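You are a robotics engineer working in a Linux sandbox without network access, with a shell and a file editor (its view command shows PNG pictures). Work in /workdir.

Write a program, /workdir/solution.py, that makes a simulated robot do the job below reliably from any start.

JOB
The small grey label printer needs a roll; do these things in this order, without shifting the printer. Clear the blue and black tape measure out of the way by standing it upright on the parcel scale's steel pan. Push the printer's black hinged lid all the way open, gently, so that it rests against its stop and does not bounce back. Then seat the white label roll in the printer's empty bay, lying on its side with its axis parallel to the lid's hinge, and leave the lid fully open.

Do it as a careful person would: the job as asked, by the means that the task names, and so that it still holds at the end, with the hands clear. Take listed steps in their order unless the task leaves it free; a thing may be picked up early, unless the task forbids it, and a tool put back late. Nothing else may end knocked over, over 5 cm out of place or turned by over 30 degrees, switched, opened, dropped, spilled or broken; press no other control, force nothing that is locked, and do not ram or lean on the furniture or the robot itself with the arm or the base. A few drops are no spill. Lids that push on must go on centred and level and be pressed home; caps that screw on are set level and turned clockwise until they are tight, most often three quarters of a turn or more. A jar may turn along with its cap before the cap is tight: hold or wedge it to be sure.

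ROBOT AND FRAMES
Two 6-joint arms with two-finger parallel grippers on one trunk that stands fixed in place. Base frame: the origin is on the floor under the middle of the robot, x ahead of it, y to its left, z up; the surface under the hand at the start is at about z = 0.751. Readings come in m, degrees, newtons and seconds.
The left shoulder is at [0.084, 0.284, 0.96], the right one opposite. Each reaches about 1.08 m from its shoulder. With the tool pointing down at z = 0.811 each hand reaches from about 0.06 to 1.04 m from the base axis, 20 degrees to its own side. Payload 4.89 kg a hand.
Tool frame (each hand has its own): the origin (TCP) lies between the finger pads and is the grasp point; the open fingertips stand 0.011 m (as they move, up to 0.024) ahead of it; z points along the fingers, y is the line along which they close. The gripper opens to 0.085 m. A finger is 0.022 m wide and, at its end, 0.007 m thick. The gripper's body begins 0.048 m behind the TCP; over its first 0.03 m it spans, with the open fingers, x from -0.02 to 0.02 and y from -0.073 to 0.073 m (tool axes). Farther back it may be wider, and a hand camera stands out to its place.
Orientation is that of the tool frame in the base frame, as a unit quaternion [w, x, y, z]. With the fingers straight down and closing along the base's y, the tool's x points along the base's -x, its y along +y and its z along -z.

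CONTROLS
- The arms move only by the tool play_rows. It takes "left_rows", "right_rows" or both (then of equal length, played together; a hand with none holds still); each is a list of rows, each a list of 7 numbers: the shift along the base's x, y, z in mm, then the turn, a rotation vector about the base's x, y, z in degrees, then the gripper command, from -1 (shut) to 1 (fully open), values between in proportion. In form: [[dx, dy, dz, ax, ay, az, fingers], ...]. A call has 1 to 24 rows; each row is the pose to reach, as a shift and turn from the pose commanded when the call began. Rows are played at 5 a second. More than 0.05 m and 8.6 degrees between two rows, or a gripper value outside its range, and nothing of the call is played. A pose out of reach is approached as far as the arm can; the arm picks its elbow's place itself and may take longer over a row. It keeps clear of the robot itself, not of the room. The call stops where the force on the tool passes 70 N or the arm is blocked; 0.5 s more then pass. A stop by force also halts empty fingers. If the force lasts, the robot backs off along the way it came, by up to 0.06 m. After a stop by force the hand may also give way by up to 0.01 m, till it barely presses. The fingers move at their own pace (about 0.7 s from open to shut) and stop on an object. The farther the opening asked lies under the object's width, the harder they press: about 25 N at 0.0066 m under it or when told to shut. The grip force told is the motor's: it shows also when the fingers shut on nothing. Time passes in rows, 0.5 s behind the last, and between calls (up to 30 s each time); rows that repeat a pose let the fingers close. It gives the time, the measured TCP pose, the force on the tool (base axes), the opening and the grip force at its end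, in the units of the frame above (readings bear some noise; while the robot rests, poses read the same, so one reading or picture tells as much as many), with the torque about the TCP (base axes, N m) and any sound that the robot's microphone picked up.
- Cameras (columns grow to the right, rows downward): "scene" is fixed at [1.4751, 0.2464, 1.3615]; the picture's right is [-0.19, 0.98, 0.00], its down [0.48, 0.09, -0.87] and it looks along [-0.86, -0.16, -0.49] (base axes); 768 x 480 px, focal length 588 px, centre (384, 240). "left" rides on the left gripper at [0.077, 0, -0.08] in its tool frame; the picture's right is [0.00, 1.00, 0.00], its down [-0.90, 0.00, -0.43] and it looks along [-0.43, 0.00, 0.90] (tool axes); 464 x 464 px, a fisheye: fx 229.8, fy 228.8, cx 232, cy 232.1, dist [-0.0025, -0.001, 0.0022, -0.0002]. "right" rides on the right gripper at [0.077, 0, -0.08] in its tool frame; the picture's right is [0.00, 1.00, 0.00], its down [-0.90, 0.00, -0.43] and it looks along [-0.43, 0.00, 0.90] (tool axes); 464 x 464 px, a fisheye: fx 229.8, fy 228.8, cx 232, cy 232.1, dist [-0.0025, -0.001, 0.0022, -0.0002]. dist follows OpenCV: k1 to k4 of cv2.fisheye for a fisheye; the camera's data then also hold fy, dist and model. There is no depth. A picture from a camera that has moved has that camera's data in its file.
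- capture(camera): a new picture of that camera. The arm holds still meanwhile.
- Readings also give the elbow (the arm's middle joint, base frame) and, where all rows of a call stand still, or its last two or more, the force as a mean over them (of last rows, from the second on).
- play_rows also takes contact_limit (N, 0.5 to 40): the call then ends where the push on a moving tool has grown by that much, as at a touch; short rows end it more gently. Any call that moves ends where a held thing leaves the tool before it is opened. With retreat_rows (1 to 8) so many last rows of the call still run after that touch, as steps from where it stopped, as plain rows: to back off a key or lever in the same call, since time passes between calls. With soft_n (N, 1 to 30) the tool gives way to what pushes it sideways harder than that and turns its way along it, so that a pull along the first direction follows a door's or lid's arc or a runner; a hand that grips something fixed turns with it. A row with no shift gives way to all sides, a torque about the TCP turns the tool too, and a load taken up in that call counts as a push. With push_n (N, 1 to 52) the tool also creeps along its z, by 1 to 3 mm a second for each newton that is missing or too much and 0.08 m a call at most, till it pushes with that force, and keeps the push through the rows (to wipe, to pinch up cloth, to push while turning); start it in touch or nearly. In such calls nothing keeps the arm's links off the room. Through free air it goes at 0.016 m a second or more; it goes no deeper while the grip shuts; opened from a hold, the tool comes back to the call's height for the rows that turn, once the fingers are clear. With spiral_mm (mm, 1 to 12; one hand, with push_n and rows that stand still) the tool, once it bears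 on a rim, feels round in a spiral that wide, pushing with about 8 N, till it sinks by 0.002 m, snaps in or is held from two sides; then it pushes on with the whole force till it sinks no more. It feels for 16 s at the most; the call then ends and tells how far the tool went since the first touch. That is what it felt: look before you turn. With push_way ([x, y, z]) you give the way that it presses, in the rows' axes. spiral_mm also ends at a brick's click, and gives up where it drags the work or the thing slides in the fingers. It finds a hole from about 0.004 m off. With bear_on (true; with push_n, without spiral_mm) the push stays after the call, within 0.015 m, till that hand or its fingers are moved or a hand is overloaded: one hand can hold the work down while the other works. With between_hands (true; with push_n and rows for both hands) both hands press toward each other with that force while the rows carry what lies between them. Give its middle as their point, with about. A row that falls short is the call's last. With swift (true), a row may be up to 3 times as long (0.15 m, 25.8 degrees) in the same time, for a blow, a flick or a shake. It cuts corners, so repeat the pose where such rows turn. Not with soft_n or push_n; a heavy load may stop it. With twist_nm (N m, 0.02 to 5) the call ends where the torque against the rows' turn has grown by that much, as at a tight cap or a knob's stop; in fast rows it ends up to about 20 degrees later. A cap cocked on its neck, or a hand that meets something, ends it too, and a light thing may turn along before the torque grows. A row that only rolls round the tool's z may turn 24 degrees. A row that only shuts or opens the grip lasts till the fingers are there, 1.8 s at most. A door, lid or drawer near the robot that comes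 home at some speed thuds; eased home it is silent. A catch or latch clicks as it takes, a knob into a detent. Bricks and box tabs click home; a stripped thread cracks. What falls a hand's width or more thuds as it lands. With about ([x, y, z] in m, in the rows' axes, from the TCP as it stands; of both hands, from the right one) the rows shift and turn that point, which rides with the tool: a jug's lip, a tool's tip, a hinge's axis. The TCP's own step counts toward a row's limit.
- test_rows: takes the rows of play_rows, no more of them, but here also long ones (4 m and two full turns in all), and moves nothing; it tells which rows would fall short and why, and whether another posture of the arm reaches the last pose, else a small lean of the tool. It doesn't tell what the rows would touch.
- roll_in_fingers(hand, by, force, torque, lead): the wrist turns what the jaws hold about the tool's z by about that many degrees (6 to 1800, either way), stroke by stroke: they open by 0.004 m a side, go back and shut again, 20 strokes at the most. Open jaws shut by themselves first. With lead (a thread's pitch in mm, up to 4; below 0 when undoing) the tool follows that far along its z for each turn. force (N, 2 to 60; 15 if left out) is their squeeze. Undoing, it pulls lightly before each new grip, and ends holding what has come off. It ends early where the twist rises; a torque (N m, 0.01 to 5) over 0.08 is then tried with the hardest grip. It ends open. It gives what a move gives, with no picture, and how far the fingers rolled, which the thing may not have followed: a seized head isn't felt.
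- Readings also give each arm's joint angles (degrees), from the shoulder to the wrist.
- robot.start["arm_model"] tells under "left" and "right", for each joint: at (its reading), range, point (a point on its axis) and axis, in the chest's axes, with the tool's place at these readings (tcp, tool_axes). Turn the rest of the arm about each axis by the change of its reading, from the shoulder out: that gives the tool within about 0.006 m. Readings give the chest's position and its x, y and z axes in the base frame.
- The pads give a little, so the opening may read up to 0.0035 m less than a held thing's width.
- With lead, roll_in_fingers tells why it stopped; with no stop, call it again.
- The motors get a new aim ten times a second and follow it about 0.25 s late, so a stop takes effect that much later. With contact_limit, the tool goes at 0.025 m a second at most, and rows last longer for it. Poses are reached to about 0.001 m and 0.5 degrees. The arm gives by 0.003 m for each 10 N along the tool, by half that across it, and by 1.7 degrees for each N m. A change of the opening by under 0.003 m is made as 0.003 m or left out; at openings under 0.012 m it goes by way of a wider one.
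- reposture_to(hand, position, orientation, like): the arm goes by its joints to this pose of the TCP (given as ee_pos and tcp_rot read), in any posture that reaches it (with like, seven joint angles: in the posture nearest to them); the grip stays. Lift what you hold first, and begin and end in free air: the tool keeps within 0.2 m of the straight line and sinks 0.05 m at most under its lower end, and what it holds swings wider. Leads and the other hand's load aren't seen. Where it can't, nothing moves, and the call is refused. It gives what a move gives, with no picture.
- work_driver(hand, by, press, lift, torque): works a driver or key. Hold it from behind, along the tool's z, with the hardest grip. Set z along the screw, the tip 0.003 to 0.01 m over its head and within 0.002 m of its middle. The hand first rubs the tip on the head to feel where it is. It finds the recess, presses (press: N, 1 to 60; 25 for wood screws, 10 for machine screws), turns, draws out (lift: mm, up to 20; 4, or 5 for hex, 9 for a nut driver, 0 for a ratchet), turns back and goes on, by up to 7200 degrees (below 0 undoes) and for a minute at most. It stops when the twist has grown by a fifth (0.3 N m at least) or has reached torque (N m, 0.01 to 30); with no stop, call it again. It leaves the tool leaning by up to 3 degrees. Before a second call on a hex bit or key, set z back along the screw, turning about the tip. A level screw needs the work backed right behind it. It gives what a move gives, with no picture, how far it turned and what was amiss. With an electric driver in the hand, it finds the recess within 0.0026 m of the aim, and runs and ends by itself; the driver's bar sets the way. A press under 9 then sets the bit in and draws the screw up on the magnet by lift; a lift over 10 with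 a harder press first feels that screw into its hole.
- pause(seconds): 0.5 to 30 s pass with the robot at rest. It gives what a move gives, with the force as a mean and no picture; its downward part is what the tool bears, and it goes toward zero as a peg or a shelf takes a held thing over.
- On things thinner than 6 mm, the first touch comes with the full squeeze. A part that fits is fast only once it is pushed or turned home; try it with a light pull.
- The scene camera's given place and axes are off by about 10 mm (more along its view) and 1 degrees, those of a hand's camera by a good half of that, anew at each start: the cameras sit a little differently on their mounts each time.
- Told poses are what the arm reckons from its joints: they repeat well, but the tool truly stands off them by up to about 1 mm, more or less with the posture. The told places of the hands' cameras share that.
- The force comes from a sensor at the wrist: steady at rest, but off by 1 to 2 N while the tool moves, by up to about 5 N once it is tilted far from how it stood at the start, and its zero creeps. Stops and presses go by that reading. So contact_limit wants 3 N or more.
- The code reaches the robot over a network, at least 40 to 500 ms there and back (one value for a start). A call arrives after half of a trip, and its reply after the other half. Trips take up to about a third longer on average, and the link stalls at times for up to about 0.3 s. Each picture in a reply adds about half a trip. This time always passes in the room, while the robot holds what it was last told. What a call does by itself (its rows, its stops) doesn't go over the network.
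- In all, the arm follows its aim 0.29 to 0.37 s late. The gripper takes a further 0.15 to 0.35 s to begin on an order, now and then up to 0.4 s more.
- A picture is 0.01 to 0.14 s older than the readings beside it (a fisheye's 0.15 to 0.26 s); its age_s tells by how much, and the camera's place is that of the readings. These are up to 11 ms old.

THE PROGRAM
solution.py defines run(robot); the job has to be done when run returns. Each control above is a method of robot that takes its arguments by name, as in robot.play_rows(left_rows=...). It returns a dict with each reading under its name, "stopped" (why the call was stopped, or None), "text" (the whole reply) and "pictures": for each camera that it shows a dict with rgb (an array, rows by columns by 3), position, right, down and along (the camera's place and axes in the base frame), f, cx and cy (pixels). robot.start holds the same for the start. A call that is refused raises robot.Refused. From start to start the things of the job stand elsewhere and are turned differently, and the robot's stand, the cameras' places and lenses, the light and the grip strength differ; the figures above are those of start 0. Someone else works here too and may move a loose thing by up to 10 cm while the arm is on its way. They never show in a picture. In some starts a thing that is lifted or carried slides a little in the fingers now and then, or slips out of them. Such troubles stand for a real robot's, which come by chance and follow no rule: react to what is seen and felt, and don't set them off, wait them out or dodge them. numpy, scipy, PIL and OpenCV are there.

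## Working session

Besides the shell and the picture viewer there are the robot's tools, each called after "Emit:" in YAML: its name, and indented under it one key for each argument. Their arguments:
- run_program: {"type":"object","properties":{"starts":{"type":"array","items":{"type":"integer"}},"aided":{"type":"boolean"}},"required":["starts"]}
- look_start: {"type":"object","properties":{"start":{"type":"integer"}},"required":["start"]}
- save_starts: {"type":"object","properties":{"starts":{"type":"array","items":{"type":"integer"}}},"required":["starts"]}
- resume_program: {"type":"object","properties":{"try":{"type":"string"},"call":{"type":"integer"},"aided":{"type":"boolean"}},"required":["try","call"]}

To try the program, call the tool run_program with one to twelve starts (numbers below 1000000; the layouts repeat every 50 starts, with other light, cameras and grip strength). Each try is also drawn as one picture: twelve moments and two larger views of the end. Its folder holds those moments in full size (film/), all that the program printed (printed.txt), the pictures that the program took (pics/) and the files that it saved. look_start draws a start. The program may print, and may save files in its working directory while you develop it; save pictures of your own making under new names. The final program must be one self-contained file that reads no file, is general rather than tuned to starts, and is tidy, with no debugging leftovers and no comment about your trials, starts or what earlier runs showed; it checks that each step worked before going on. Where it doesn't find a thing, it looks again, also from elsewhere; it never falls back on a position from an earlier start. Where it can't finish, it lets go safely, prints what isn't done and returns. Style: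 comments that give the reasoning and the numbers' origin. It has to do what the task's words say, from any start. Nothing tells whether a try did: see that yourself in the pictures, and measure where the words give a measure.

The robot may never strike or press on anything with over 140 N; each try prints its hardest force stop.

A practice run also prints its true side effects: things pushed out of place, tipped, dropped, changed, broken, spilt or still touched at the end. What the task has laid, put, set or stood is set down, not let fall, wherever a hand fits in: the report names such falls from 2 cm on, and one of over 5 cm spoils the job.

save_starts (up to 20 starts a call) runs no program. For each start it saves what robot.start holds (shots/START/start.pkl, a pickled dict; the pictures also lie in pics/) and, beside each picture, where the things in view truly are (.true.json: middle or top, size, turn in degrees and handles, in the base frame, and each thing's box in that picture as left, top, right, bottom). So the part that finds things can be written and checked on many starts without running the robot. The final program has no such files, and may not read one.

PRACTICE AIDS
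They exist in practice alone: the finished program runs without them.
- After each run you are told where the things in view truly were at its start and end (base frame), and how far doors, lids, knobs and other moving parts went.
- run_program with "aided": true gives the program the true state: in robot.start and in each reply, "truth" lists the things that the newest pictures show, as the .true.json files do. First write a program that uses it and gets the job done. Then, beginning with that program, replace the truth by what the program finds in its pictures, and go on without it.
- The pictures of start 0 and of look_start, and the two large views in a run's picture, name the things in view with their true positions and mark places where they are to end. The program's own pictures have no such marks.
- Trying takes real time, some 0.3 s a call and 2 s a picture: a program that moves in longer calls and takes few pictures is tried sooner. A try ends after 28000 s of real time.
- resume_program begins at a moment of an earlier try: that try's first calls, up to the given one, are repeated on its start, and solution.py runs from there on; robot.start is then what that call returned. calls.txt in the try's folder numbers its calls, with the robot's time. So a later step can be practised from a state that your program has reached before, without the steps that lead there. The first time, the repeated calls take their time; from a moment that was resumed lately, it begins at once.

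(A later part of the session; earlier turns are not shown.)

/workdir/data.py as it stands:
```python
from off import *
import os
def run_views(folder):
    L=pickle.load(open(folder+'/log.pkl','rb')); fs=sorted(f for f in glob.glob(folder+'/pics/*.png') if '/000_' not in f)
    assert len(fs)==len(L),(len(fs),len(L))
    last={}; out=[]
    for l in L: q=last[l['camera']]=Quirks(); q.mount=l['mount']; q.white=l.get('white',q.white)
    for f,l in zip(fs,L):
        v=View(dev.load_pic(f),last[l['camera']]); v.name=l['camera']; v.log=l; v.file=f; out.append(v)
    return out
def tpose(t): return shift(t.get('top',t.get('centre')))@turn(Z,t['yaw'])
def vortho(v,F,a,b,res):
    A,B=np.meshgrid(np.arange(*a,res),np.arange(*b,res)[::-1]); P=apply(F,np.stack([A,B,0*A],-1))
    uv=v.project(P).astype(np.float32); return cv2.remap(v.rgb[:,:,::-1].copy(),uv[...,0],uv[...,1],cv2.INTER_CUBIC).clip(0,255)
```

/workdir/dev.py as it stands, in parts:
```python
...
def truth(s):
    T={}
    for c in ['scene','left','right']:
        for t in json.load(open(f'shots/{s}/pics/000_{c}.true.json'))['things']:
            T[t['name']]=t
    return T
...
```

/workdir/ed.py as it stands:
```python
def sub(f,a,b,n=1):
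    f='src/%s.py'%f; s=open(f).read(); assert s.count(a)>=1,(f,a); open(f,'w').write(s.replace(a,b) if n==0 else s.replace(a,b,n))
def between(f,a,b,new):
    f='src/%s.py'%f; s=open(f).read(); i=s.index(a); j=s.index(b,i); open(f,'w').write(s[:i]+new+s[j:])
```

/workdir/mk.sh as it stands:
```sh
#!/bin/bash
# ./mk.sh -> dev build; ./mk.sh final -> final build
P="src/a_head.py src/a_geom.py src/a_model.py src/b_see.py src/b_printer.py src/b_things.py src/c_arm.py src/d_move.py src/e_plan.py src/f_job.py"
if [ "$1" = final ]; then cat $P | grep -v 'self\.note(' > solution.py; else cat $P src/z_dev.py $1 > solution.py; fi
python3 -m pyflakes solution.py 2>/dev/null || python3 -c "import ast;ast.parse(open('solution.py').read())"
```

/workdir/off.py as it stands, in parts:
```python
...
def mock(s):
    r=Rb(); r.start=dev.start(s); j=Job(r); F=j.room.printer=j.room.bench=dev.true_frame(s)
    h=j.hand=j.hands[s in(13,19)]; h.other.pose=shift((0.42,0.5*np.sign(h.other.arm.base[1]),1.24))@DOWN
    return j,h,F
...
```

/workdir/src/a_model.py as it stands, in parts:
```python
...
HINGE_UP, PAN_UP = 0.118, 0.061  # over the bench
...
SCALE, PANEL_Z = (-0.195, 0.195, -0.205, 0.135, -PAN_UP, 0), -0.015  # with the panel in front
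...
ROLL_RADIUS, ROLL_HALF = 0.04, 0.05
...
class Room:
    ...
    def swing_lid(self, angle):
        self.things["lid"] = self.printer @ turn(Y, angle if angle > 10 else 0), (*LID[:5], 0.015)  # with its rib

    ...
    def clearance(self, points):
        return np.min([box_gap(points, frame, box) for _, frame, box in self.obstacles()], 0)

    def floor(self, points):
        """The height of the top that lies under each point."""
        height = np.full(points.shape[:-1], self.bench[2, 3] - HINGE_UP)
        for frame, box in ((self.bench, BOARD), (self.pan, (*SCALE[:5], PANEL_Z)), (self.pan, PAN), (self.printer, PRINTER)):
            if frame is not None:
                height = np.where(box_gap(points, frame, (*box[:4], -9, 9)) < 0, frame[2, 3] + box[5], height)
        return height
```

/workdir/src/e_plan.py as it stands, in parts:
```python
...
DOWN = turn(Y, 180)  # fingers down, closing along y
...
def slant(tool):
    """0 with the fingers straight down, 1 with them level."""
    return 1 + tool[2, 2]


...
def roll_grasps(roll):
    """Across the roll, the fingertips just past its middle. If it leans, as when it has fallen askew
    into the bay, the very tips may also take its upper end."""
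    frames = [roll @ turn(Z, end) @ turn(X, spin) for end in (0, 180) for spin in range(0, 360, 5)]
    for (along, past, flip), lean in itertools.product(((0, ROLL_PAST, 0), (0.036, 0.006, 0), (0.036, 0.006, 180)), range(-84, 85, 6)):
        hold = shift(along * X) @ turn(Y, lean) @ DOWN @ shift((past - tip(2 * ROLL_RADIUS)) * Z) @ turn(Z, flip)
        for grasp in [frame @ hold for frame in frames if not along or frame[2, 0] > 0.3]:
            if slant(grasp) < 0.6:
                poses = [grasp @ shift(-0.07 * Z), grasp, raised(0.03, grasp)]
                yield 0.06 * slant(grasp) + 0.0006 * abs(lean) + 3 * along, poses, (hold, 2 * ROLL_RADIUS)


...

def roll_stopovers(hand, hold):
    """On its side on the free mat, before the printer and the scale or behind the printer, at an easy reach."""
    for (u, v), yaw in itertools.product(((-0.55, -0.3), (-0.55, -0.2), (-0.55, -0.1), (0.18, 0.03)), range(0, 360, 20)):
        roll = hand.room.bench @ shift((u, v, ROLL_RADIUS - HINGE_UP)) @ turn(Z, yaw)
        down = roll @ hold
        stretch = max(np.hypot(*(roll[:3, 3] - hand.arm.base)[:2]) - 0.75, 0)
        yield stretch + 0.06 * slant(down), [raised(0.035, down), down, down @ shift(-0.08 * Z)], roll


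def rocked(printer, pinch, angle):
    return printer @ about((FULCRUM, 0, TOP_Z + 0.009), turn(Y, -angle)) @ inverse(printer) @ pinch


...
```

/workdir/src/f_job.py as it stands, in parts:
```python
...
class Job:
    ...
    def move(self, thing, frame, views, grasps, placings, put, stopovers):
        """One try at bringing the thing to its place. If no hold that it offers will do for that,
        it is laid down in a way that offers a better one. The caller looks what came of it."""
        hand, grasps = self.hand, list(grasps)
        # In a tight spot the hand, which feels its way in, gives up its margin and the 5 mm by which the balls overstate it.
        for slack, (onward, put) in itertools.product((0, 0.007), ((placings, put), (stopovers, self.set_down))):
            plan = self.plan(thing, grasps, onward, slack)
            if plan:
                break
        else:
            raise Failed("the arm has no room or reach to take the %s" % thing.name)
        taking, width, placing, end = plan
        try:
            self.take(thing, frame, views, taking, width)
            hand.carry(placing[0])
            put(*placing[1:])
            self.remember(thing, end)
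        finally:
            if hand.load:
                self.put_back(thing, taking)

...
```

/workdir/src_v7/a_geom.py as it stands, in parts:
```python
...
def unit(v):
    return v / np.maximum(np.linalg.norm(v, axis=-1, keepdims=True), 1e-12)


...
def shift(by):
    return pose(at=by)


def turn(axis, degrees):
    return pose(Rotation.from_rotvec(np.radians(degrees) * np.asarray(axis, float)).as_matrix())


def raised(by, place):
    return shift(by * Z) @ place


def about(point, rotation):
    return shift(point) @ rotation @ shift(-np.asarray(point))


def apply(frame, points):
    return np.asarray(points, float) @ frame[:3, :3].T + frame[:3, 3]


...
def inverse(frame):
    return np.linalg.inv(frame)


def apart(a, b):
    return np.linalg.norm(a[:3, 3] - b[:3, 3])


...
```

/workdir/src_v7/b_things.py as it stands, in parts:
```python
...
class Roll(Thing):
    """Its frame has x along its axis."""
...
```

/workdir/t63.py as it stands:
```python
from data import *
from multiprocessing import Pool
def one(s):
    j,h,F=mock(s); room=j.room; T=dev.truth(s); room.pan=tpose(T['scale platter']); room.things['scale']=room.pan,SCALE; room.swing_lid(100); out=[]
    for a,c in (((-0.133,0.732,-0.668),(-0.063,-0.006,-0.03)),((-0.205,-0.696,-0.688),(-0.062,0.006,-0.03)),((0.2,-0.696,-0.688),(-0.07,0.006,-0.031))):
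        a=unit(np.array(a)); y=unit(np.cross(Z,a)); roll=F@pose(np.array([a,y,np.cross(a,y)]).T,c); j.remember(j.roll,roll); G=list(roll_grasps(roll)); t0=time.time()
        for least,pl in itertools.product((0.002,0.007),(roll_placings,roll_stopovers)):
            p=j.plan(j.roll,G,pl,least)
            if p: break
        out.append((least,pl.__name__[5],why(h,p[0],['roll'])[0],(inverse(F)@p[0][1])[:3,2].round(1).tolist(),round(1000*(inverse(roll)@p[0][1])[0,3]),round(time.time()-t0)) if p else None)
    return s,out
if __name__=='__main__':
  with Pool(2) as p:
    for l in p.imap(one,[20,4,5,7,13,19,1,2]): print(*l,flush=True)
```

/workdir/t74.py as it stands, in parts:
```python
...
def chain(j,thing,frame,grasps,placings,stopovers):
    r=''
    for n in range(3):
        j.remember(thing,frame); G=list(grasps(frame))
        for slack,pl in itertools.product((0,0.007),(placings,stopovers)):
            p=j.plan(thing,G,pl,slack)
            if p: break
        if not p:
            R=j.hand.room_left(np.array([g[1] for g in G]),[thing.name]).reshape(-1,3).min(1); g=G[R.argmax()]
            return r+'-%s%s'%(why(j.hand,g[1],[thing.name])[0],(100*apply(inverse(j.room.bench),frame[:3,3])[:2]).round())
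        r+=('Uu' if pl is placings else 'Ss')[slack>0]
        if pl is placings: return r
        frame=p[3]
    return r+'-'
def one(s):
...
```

```bash
cd /workdir && cat > e_tmp.py <<'EOF'
from ed import *
sub('e_plan','''If it leans, as when it has fallen askew
    into the bay, the very tips may also take its upper end."""''','''Where that is out of reach, as when it
    has fallen askew into the bay, the very tips may take it near one end, though not its lower one."""''')
sub('e_plan','frame[2, 0] > 0.3]','frame[2, 0] > -0.1]')
EOF
python3 e_tmp.py; time python3 t74.py "[13,19]" 12; python3 t74.py "[9]" 5; cat > t75.py <<'EOF'
from t74 import *
for s in (19,):
    j,h,F=mock(s); T=dev.truth(s); room=j.room; print(h.arm.limits,apply(inverse(F),h.arm.base))
    h.pose=h.aim=shift((0.5,-0.2,1.15))@DOWN
    room.pan=tpose(T['scale platter']); room.things['scale']=room.pan,SCALE; room.swing_lid(100)
    for y in np.arange(-0.10,-0.29,-0.03):
        row=[]
        for x in np.arange(1.0,1.105,0.02):
            roll=shift((x,y,0))@turn(Z,173); roll[2,3]=room.floor(roll[:3,3])+0.04; room.things.pop('roll',None)
            row.append(chain(j,j.roll,roll,roll_grasps,roll_placings,roll_stopovers)[:12] if room.clearance(apply(roll,Roll.rims)+0.01*Z).min()>0.003 and np.hypot(x-1.003,y+0.182)<0.105 else '.')
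        print('%.2f'%y,*['%-13s'%r for r in row])
EOF
python3 t75.py
```

```text
13 U SU U sU U U SU SU U U SU U | 19 U U U U U SU SU --8 printer:ball49 p1[-45. -14.] SU sU SU SU | 9 SU U U U U | [[-170.  170.]
 [ -95.  112.]
 [   2.  164.]
 [ -66.  273.]
 [-170.  170.]
 [-175.  175.]] [0.2023 0.7076 0.0909]
-0.10 .             .             .             .             .             .            
-0.13 SU            SU            .             sU            SU            .            
-0.16 SU            SU            SU            SU            SU            --6 lamp pos 
-0.19 U             U             SU            SU            SU            --7 printer: 
-0.22 U             U             SU            SU            SU            --3 printer: 
-0.25 U             U             SU            SU            SU            .            
-0.28 U             SU            SU            .             .             .            
real	0m28.552s
user	0m44.062s
sys	0m6.510s
```

```bash
cd /workdir && cat > e_tmp.py <<'EOF'
from ed import *
between('e_plan','def roll_stopovers','def rocked','''def roll_stopovers(hand, hold):
    """On its side on the free mat before the printer and the scale, or behind the printer: at the
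    nearest place where there is room to take it from straight above."""
    room = hand.room
    for (u, v), yaw in itertools.product(((-0.55, -0.3), (-0.55, -0.2), (-0.55, -0.1), (-0.38, 0.02), (0.18, 0.03)), range(0, 360, 15)):
        roll = room.bench @ shift((u, v, ROLL_RADIUS - HINGE_UP)) @ turn(Z, yaw)
        down, way = roll @ hold, apart(roll, room.things[Roll.name][0])
        yield 0.2 * way + 0.06 * slant(down), [raised(0.035, down), down, down @ shift(-0.08 * Z), roll @ DOWN], roll


''')
sub('f_job','put(*placing[1:])','put(*placing[1:3])')
EOF
python3 e_tmp.py; sed -i "s/        frame=p\[3\]/        frame=p[3]; r+='%d'%round(100*apply(inverse(j.room.bench),frame[:3,3])[0])/" t74.py; time python3 t74.py "[13,19]" 12; python3 t75.py; time python3 t74.py "range(40)" 5 | tr '|' '\n' | grep -v "U U U U U"; python3 t63.py
```

```text
13 U S18U U s18U U U S18U S18U U U S18U U | 19 U U U U U S18U S18U --8 printer:ball49 p1[-45. -14.] S18U s18U S18U S18U | [[-170.  170.]
 [ -95.  112.]
 [   2.  164.]
 [ -66.  273.]
 [-170.  170.]
 [-175.  175.]] [0.2023 0.7076 0.0909]
-0.10 .             .             .             .             .             .            
-0.13 S18U          S18U          .             s18U          S18U          .            
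-0.16 S18U          S18U          S18U          S18U          S18U          --6 lamp pos 
-0.19 U             U             S18U          S18U          S18U          --7 printer: 
-0.22 U             U             S18U          S18U          S18U          --3 printer: 
-0.25 U             U             S18U          S18U          S18U          .            
-0.28 U             S18U          S18U          .             .             .            
 1 U U S-55U U U 
 11 U U U U S-55U 
 13 U U U S18U U 
 19 U U S18U --12 printer:ball49 p1[-45. -15.] --12 printer:ball49 p1[-34. -14.] 
 23 S-55U U S-55U U U 
 29 U U U U S-38U 
 33 U U S-55U U U 
 
20 [(0.002, 's', '0 printer:ball4 p1', [0.3, -0.0, -1.0], -40, 2), (0.002, 's', '2 lid:ball4 p1', [0.3, 0.2, -0.9], -39, 2), None]
4 [(0.007, 's', '-2 printer:ball5 p1', [0.3, 0.2, -0.9], -41, 3), (0.007, 's', '-0 lid:ball4 p1', [0.3, 0.4, -0.8], -37, 4), None]
5 [(0.002, 's', '0 printer:ball4 p1', [0.3, -0.0, -1.0], -40, 2), (0.002, 's', '2 lid:ball4 p1', [0.3, 0.2, -0.9], -39, 2), None]
7 [(0.002, 's', '0 printer:ball4 p1', [0.3, -0.0, -1.0], -40, 2), (0.002, 's', '1 printer:ball8 p1', [0.4, 0.3, -0.9], -38, 2), None]
13 [(0.002, 's', '0 printer:ball4 p1', [0.3, -0.0, -1.0], -40, 2), (0.002, 's', '2 lid:ball7 p1', [0.3, 0.2, -0.9], -39, 2), (0.007, 's', '-5 printer:ball1 p1', [-0.2, 0.1, -1.0], -40, 4)]
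19 [(0.002, 's', '0 printer:ball4 p1', [0.3, -0.0, -1.0], -40, 2), (0.002, 's', '2 lid:ball7 p1', [0.3, 0.2, -0.9], -39, 2), (0.007, 's', '-5 printer:ball1 p1', [-0.2, 0.1, -1.0], -40, 4)]
1 [(0.002, 's', '0 printer:ball4 p1', [0.3, -0.0, -1.0], -40, 2), (0.002, 's', '2 lid:ball4 p1', [0.3, 0.2, -0.9], -39, 2), None]
2 [(0.002, 's', '0 printer:ball4 p1', [0.3, -0.0, -1.0], -40, 2), (0.002, 's', '2 lid:ball4 p1', [0.3, 0.2, -0.9], -39, 2), None]
real	0m28.685s
user	0m46.394s
sys	0m6.481s

real	1m55.646s
user	3m17.032s
sys	0m27.164s
```

```bash
cd /workdir && cat > e_tmp.py <<'EOF'
from ed import *
between('e_plan','def roll_stopovers','def rocked','''def roll_stopovers(hand, hold):
    """On its side on the free mat before the printer and the scale, or behind the printer: at the
    nearest place where a fairly upright hand can take it again."""
    room = hand.room
    for u, v in (-0.55, -0.3), (-0.55, -0.2), (-0.55, -0.1), (-0.38, 0.02), (0.18, 0.03):
        spot = apply(room.bench, (u, v, ROLL_RADIUS - HINGE_UP))
        way, reaching = apart(shift(spot), room.things[Roll.name][0]), turn(unit(np.cross(spot - hand.arm.base, Z)), 12)
        for yaw in range(0, 360, 15):
            roll = shift(spot) @ turn(Z, yaw)
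            down, again = roll @ hold, about(spot, reaching) @ roll @ DOWN
            yield 0.2 * way + 0.06 * slant(down), [raised(0.035, down), down, down @ shift(-0.08 * Z), again], roll


''')
EOF
python3 e_tmp.py; time python3 t74.py "[13,19]" 12; python3 t75.py; ./mk.sh
```

```text
13 U S18U U s18U U U S18U S18U U U S18U U | 19 U U U U U S18U S18U --8 printer:ball49 p1[-45. -14.] S18U s18U S18U S18U | [[-170.  170.]
 [ -95.  112.]
 [   2.  164.]
 [ -66.  273.]
 [-170.  170.]
 [-175.  175.]] [0.2023 0.7076 0.0909]
-0.10 .             .             .             .             .             .            
-0.13 S18U          S18U          .             s18U          S18U          .            
-0.16 S18U          S18U          S18U          S18U          S18U          --6 lamp pos 
-0.19 U             U             S18U          S18U          S18U          --7 printer: 
-0.22 U             U             S18U          S18U          S18U          --3 printer: 
-0.25 U             U             S18U          S18U          S18U          .            
-0.28 U             S18U          S18U          .             .             .            
real	0m31.498s
user	0m50.031s
sys	0m6.942s
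```

Emit:
run_program:
  starts: [169]
  aided: true

```text
start 169: the program ran to its end; ended at 1004 s after 379 calls; force stops 0; side effects: none; picture: runs/043_start169/film.png
truly, at the start (base frame, m): tape measure middle [0.71, -0.037, 0.91], turned 51.0 degrees; scale platter top [0.961, 0.184, 0.813], turned 51.0 degrees; printer lid middle [0.712, -0.038, 0.871], turned to -0.0 degrees (shut 0.0, open 100.0); label roll middle [1.003, -0.182, 0.794], turned 175.0 degrees; long carton flap middle [0.73, 0.462, 1.0], turned to -0.2 degrees (shut 0.0, open 120.0); long carton flap middle [0.822, 0.387, 1.0], turned to -0.2 degrees (shut 0.0, open 120.0); label printer plug middle [0.607, -0.259, 0.825], turned 141.0 degrees; print button middle [0.771, -0.145, 0.879], slid to -0.0 (shut 0.0, open 0.003); packed carton middle [0.776, 0.425, 0.876], turned 51.0 degrees
truly, at the end (base frame, m): tape measure middle [0.865, 0.149, 0.847], turned 30.0 degrees; scale platter top [0.961, 0.184, 0.813], turned 51.0 degrees; printer lid middle [0.653, 0.008, 0.931], turned to 100.0 degrees (shut 0.0, open 100.0); label roll middle [1.127, -0.272, 0.792], turned -127.0 degrees; long carton flap middle [0.73, 0.462, 1.0], turned to -0.2 degrees (shut 0.0, open 120.0)
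truly, parts that move: printer lid turns from 0 (shut) to 100 (open) degrees: -0 at the start, -0 to 100 on the way, 100 at the end; long carton flap turns from 0 (shut) to 120 (open) degrees: -0.2 at the start, -0.2 to -0.2 on the way, -0.2 at the end; long carton flap turns from 0 (shut) to 120 (open) degrees: -0.2 at the start, -0.2 to -0.2 on the way, -0.2 at the end; print button slides from 0 (shut) to 3 (open) mm: -0 at the start, -0 to -0 on the way, -0 at the end; long carton flap turns from 0 (shut) to 120 (open) degrees: -0.2 at the start, -0.2 to -0.2 on the way, -0.2 at the end; printer switch turns from -8 (shut) to 8 (open) degrees: -8 at the start, -8 to -8 on the way, -8 at the end; tare button slides from 0 (shut) to 3 (open) mm: -0 at the start, -0 to -0 on the way, -0 at the end; scale switch turns from -8 (shut) to 8 (open) degrees: 8 at the start, 8 to 8 on the way, 8 at the end
Giving up: the arm has no room or reach to take the roll. Not done: seat the roll.
```

```bash
cd /workdir && python3 brief.py 043; sed -n '/stop lid/,$p' runs/043*/notes.txt | cut -c1-170
```

```text
169 down4 stop103.5 stop103.5 stop103.5 stop103.5 tilt4 ajar2.6/4.3N ajar2.6/4.1N p1.1 p1.7 p1.5 in1.5 stop101.0 #214near err[14, -83, -1, -56] #230DROP END 1004s  100 0 [-2 0 0 ] [-1 1 0 ] 
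      #49 162s arc stopped in row 1 (right hand): the force on the tool changed by as much as wa
      #214 the roll has moved
      #232 the load has slipped out of the fingers
      #241 the arm has no room or reach to take the roll
      #249 the arm has no room or reach to take the roll
      #257 the arm has no room or reach to take the roll
      #265 the arm has no room or reach to take the roll
      #273 the arm has no room or reach to take the roll
#74 213s stop lid -0.0 [0. 0. 0.] [0. 0. 0.] F [1.  0.4 0.3] gap 0.0852 103.5
#78 0s check err at rib [ 1.  -0.1 -0.3] -0.04 lid -0.0 57 24.0
#83 242s arc None lid -0.0 [0. 0. 0.] [0. 0. 0.] F [1. 0. 0.] gap 0.0852
#101 269s stop lid -0.0 [0. 0. 0.] [0. 0. 0.] F [ 1.1 -0.3  0.3] gap 0.0852 103.5
#105 0s check err at rib [ 1.  -0.1 -0.3] -0.04 lid -0.0 57 24.0
#110 298s arc None lid -0.0 [0. 0. 0.] [0. 0. 0.] F [ 0.4 -0.2  0.4] gap 0.0852
#128 325s stop lid -0.0 [0. 0. 0.] [0. 0. 0.] F [ 0.9 -0.5  0.8] gap 0.0852 103.5
#132 0s check err at rib [ 1.  -0.1 -0.3] -0.04 lid -0.0 57 24.5
#137 354s arc None lid -0.0 [0. 0. 0.] [0. 0. 0.] F [ 1.  -0.2  0.5] gap 0.0852
#155 380s stop lid -0.0 [0. 0. 0.] [0. 0. 0.] F [0.7 0.1 0.6] gap 0.0852 103.5
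#159 0s check err at rib [ 1.  -0.1 -0.3] -0.04 lid -0.0 57 5.5
#163 400s touch lid -0.0 [0. 0. 0.] [0. 0. 0.] F [0.1 0.1 1.6] gap 0.0705 -0.0003 4.0
#166 406s rocked lid 2.7 [-1.  0.  0.] [-1.  1.  0.] F [ 2.  -2.  -3.8] gap 0.0609
#167 408s let go lid 2.6 [-1.  0.  0.] [-1.  1.  0.] F [0.2 0.  0.5] gap 0.0741 4.3
#170 415s rocked lid 3.1 [-2.  0.  0.] [-1.  1.  0.] F [-3.2 -0.5 -3.9] gap 0.0609
#171 418s let go lid 2.6 [-2.  0.  0.] [-1.  1.  0.] F [0.  0.8 0.2] gap 0.0741 4.1
#178 436s probe lid 3.2 [-2.  0.  0.] [-1.  1.  0.] F [ 0.8 -1.5  0.7] gap 0.0852 1.75 0.0011
#181 441s probe lid 2.6 [-2.  0.  0.] [-1.  1.  0.] F [ 1.3 -0.5  0.4] gap 0.0852 0.85 0.0017
#184 447s probe lid 2.6 [-2.  0.  0.] [-1.  1.  0.] F [ 0.7 -1.3  0.2] gap 0.0852 1.3 0.0015
#184 447s entry lid 2.6 [-2.  0.  0.] [-1.  1.  0.] F [ 0.7 -1.3  0.2] gap 0.0852 0.0015 [ -1 180] [45 48 75 50]
#187 461s arc None lid 94.3 [-2.  0.  0.] [-1.  1.  0.] F [ 0.7 -0.1  0.1] gap 0.0849
#200 480s stop lid 100.0 [-2.  0.  0.] [-1.  1.  0.] F [-1.5 -1.3  0.1] gap 0.0852 101.0
#204 0s check err at rib [ 0.5 -0.4 -0.6] -0.26 lid 100.0 57 100.5
#207 0s glimpse roll at [-0.383 -0.074 -0.078] up [0. 0. 1.] merit [1.5] err [-3.1  0.3 -2.6] 1.1 tilt 2
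#212 0s found roll at [-0.382 -0.074 -0.078] up [0. 0. 1.] merit [1.46 1.76 1.3 ] err [-1.7  0.2 -2.6] -0.3 tilt 2
#214 0s near roll at [-0.382 -0.074 -0.078] up [0. 0. 1.] merit [0.07] err [ 13.8 -83.1  -0.6] -56.0 tilt 180
#214 0s TROUBLE the roll has moved lid 100.0 [-2.  0.  0.] [-1.  1.  0.] F [-0.4 -0.1 -0.6] gap 0.0849
#216 0s check err at rib [ 0.5 -0.4 -0.6] -0.26 lid 100.0 59 95.5
#218 0s glimpse roll at [-0.466 -0.089 -0.078] up [0. 0. 1.] merit [1.74] err [-3.3  1.3 -0.6] -1.3 tilt 180
#224 0s found roll at [-0.465 -0.086 -0.078] up [0. 0. 1.] merit [1.56 1.87 1.76] err [-0.3 -0.3 -0.6] -1.4 tilt 180
#226 0s near roll at [-0.464 -0.086 -0.078] up [0. 0. 1.] merit [2.17] err [-0.2 -0.9 -0.6] -1.3 tilt 180
#229 566s grip lid 100.0 [-2.  0.  0.] [-1.  1.  0.] F [-1.4  0.1  1.9] gap 0.0801 30.5393
   #230 ['stopped in row 4 (right hand): the held thing left the tool']
#232 574s TROUBLE the load has slipped out of the fingers lid 100.0 [-2.  0.  0.] [-1.  1.  0.] F [-0.7 -0.2 -0.3] gap 0.0849
#234 0s check err at rib [ 0.5 -0.4 -0.6] -0.26 lid 100.0 60 100.5
#236 0s glimpse roll at [-0.534 -0.082 -0.078] up [0. 0. 1.] merit [1.73] err [-0.9  0.1 -0.6] 0.4 tilt 103
#241 0s found roll at [-0.533 -0.082 -0.078] up [0. 0. 1.] merit [1.71 1.91 1.93] err [-0.8 -0.7 -0.6] -0.3 tilt 103
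#241 0s TROUBLE the arm has no room or reach to take the roll lid 100.0 [-2.  0.  0.] [-1.  1.  0.] F [-0.7 -0.4  0.1] gap 0.0849
#243 0s check err at rib [ 0.5 -0.4 -0.6] -0.26 lid 100.0 60 101.5
#245 0s glimpse roll at [-0.533 -0.083 -0.078] up [0. 0. 1.] merit [1.96] err [-1.7 -0.7 -0.6] 0.2 tilt 103
#249 0s found roll at [-0.532 -0.082 -0.078] up [0. 0. 1.] merit [1.93 1.92 1.97] err [-1.  -1.  -0.6] -0.0 tilt 103
#249 0s TROUBLE the arm has no room or reach to take the roll lid 100.0 [-2.  0.  0.] [-1.  1.  0.] F [-0.3 -0.9 -0.5] gap 0.0849
#251 0s check err at rib [ 0.5 -0.4 -0.6] -0.26 lid 100.0 60 101.5
#253 0s glimpse roll at [-0.533 -0.083 -0.078] up [0. 0. 1.] merit [1.95] err [-1.4 -0.7 -0.6] -0.2 tilt 103
#257 0s found roll at [-0.533 -0.082 -0.078] up [0. 0. 1.] merit [1.93 1.94 1.95] err [-1.  -0.9 -0.6] -0.4 tilt 103
#257 0s TROUBLE the arm has no room or reach to take the roll lid 100.0 [-2.  0.  0.] [-1.  1.  0.] F [ 0.   0.  -0.4] gap 0.0849
#259 0s check err at rib [ 0.5 -0.4 -0.6] -0.26 lid 100.0 60 101.0
#261 0s glimpse roll at [-0.533 -0.083 -0.078] up [0. 0. 1.] merit [1.96] err [-1.7 -0.6 -0.6] -0.5 tilt 103
#265 0s found roll at [-0.533 -0.082 -0.078] up [0. 0. 1.] merit [1.93 1.91 1.91] err [-1.  -0.8 -0.6] -0.2 tilt 103
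#265 0s TROUBLE the arm has no room or reach to take the roll lid 100.0 [-2.  0.  0.] [-1.  1.  0.] F [-0.5 -0.2 -0.3] gap 0.0849
#267 0s check err at rib [ 0.5 -0.4 -0.6] -0.26 lid 100.0 60 101.0
#269 0s glimpse roll at [-0.533 -0.083 -0.078] up [0. 0. 1.] merit [1.95] err [-1.8 -0.4 -0.6] -0.6 tilt 103
#273 0s found roll at [-0.533 -0.083 -0.078] up [0. 0. 1.] merit [1.92 1.91 1.88] err [-1.2 -0.8 -0.6] -0.3 tilt 103
#273 0s TROUBLE the arm has no room or reach to take the roll lid 100.0 [-2.  0.  0.] [-1.  1.  0.] F [-0.4 -0.9 -0.7] gap 0.0849
#275 0s check err at rib [ 0.5 -0.4 -0.6] -0.26 lid 100.0 60 101.0
#277 0s glimpse roll at [-0.533 -0.083 -0.078] up [0. 0. 1.] merit [1.96] err [-1.7 -0.5 -0.6] -0.0 tilt 103
#281 0s found roll at [-0.533 -0.083 -0.078] up [0. 0. 1.] merit [1.95 1.88 1.9 ] err [-1.3 -1.  -0.6] -0.3 tilt 103
#281 0s TROUBLE the arm has no room or reach to take the roll lid 100.0 [-2.  0.  0.] [-1.  1.  0.] F [-0.2 -0.4 -0.3] gap 0.0849
#283 0s check err at rib [ 0.5 -0.4 -0.6] -0.26 lid 100.0 60 101.0
#285 0s glimpse roll at [-0.533 -0.083 -0.078] up [0. 0. 1.] merit [1.94] err [-1.7 -0.7 -0.6] -0.6 tilt 103
#289 0s found roll at [-0.533 -0.082 -0.078] up [0. 0. 1.] merit [1.92 1.95 1.92] err [-1.1 -0.9 -0.6] -0.2 tilt 103
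#289 0s TROUBLE the arm has no room or reach to take the roll lid 100.0 [-2.  0.  0.] [-1.  1.  0.] F [-0.6 -0.4 -0.7] gap 0.0849
#291 0s check err at rib [ 0.5 -0.4 -0.6] -0.26 lid 100.0 60 101.0
#293 0s glimpse roll at [-0.533 -0.083 -0.078] up [0. 0. 1.] merit [1.95] err [-1.6 -0.6 -0.6] -0.5 tilt 103
#297 0s found roll at [-0.533 -0.082 -0.078] up [0. 0. 1.] merit [1.92 1.96 1.95] err [-0.9 -0.9 -0.6] -0.2 tilt 103
#297 0s TROUBLE the arm has no room or reach to take the roll lid 100.0 [-2.  0.  0.] [-1.  1.  0.] F [-0.7 -0.4 -0.3] gap 0.0849
#299 0s check err at rib [ 0.5 -0.4 -0.6] -0.26 lid 100.0 60 101.0
#301 0s glimpse roll at [-0.533 -0.083 -0.078] up [0. 0. 1.] merit [1.92] err [-1.6 -0.5 -0.6] -0.4 tilt 103
#305 0s found roll at [-0.533 -0.082 -0.078] up [0. 0. 1.] merit [1.9  1.92 1.93] err [-0.9 -0.9 -0.6] -0.1 tilt 103
#305 0s TROUBLE the arm has no room or reach to take the roll lid 100.0 [-2.  0.  0.] [-1.  1.  0.] F [-0.6 -0.7 -0.5] gap 0.0849
#307 0s check err at rib [ 0.5 -0.4 -0.6] -0.26 lid 100.0 60 101.5
#309 0s glimpse roll at [-0.533 -0.083 -0.078] up [0. 0. 1.] merit [1.92] err [-1.7 -0.5 -0.6] -0.3 tilt 103
#313 0s found roll at [-0.533 -0.082 -0.078] up [0. 0. 1.] merit [1.89 1.91 1.95] err [-0.9 -0.7 -0.6] -0.1 tilt 103
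#313 0s TROUBLE the arm has no room or reach to take the roll lid 100.0 [-2.  0.  0.] [-1.  1.  0.] F [-0.4 -0.8 -0.8] gap 0.0849
#315 0s check err at rib [ 0.5 -0.4 -0.6] -0.26 lid 100.0 60 101.0
#317 0s glimpse roll at [-0.533 -0.083 -0.078] up [0. 0. 1.] merit [1.96] err [-1.9 -0.9 -0.6] -0.3 tilt 103
#321 0s found roll at [-0.532 -0.082 -0.078] up [0. 0. 1.] merit [1.93 1.93 1.92] err [-1.1 -1.1 -0.6] -0.3 tilt 103
#321 0s TROUBLE the arm has no room or reach to take the roll lid 100.0 [-2.  0.  0.] [-1.  1.  0.] F [-0.6 -0.5 -0.7] gap 0.0849
#323 0s check err at rib [ 0.5 -0.4 -0.6] -0.26 lid 100.0 60 101.0
#325 0s glimpse roll at [-0.533 -0.083 -0.078] up [0. 0. 1.] merit [1.96] err [-1.8 -0.4 -0.6] -0.5 tilt 103
#329 0s found roll at [-0.533 -0.082 -0.078] up [0. 0. 1.] merit [1.91 1.87 1.93] err [-0.8 -0.8 -0.6] -0.4 tilt 103
#329 0s TROUBLE the arm has no room or reach to take the roll lid 100.0 [-2.  0.  0.] [-1.  1.  0.] F [-0.4 -0.8 -1.1] gap 0.0849
#331 0s check err at rib [ 0.5 -0.4 -0.6] -0.26 lid 100.0 60 101.0
#333 0s glimpse roll at [-0.533 -0.083 -0.078] up [0. 0. 1.] merit [1.94] err [-1.8 -0.8 -0.6] -0.4 tilt 103
#337 0s found roll at [-0.533 -0.082 -0.078] up [0. 0. 1.] merit [1.91 1.92 1.93] err [-1.2 -0.9 -0.6] -0.4 tilt 103
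#337 0s TROUBLE the arm has no room or reach to take the roll lid 100.0 [-2.  0.  0.] [-1.  1.  0.] F [-0.4 -0.8 -1. ] gap 0.0849
#339 0s check err at rib [ 0.5 -0.4 -0.6] -0.26 lid 100.0 60 101.0
#341 0s glimpse roll at [-0.533 -0.083 -0.078] up [0. 0. 1.] merit [1.92] err [-1.7 -0.4 -0.6] -0.7 tilt 103
#345 0s found roll at [-0.533 -0.082 -0.078] up [0. 0. 1.] merit [1.91 1.9  1.93] err [-1.  -0.8 -0.6] -0.3 tilt 103
#345 0s TROUBLE the arm has no room or reach to take the roll lid 100.0 [-2.  0.  0.] [-1.  1.  0.] F [-1.4 -0.7 -0.8] gap 0.0849
#347 0s check err at rib [ 0.5 -0.4 -0.6] -0.26 lid 100.0 60 101.0
#349 0s glimpse roll at [-0.533 -0.083 -0.078] up [0. 0. 1.] merit [1.94] err [-1.4 -0.5 -0.6] -0.4 tilt 103
#353 0s found roll at [-0.533 -0.082 -0.078] up [0. 0. 1.] merit [1.92 1.93 1.93] err [-0.9 -0.8 -0.6] -0.3 tilt 103
#353 0s TROUBLE the arm has no room or reach to take the roll lid 100.0 [-2.  0.  0.] [-1.  1.  0.] F [-0.6 -0.6 -1.4] gap 0.0849
#355 0s check err at rib [ 0.5 -0.4 -0.6] -0.26 lid 100.0 60 101.5
#357 0s glimpse roll at [-0.533 -0.083 -0.078] up [0. 0. 1.] merit [1.93] err [-1.3 -0.5 -0.6] -0.8 tilt 103
#361 0s found roll at [-0.533 -0.082 -0.078] up [0. 0. 1.] merit [1.92 1.92 1.94] err [-1.  -0.8 -0.6] -0.4 tilt 103
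#361 0s TROUBLE the arm has no room or reach to take the roll lid 100.0 [-2.  0.  0.] [-1.  1.  0.] F [-0.9 -0.7 -0.4] gap 0.0849
#363 0s check err at rib [ 0.5 -0.4 -0.6] -0.26 lid 100.0 60 101.0
#365 0s glimpse roll at [-0.533 -0.083 -0.078] up [0. 0. 1.] merit [1.96] err [-1.8 -0.6 -0.6] -0.5 tilt 103
#369 0s found roll at [-0.533 -0.082 -0.078] up [0. 0. 1.] merit [1.92 1.95 1.9 ] err [-0.9 -0.9 -0.6] -0.3 tilt 103
#369 0s TROUBLE the arm has no room or reach to take the roll lid 100.0 [-2.  0.  0.] [-1.  1.  0.] F [-0.6 -0.2 -0.9] gap 0.0849
#371 0s check err at rib [ 0.5 -0.4 -0.6] -0.26 lid 100.0 60 101.0
#373 0s glimpse roll at [-0.533 -0.083 -0.078] up [0. 0. 1.] merit [1.94] err [-2.  -0.7 -0.6] -0.4 tilt 103
#377 0s found roll at [-0.532 -0.082 -0.078] up [0. 0. 1.] merit [1.9  1.94 1.93] err [-1.1 -1.1 -0.6] 0.0 tilt 103
#377 0s TROUBLE the arm has no room or reach to take the roll lid 100.0 [-2.  0.  0.] [-1.  1.  0.] F [-0.7 -0.6 -0.5] gap 0.0849
#379 1004s end lid 100.0 [-2.  0.  0.] [-1.  1.  0.] F [-0.4  0.2 -0.5] gap 0.0849
```

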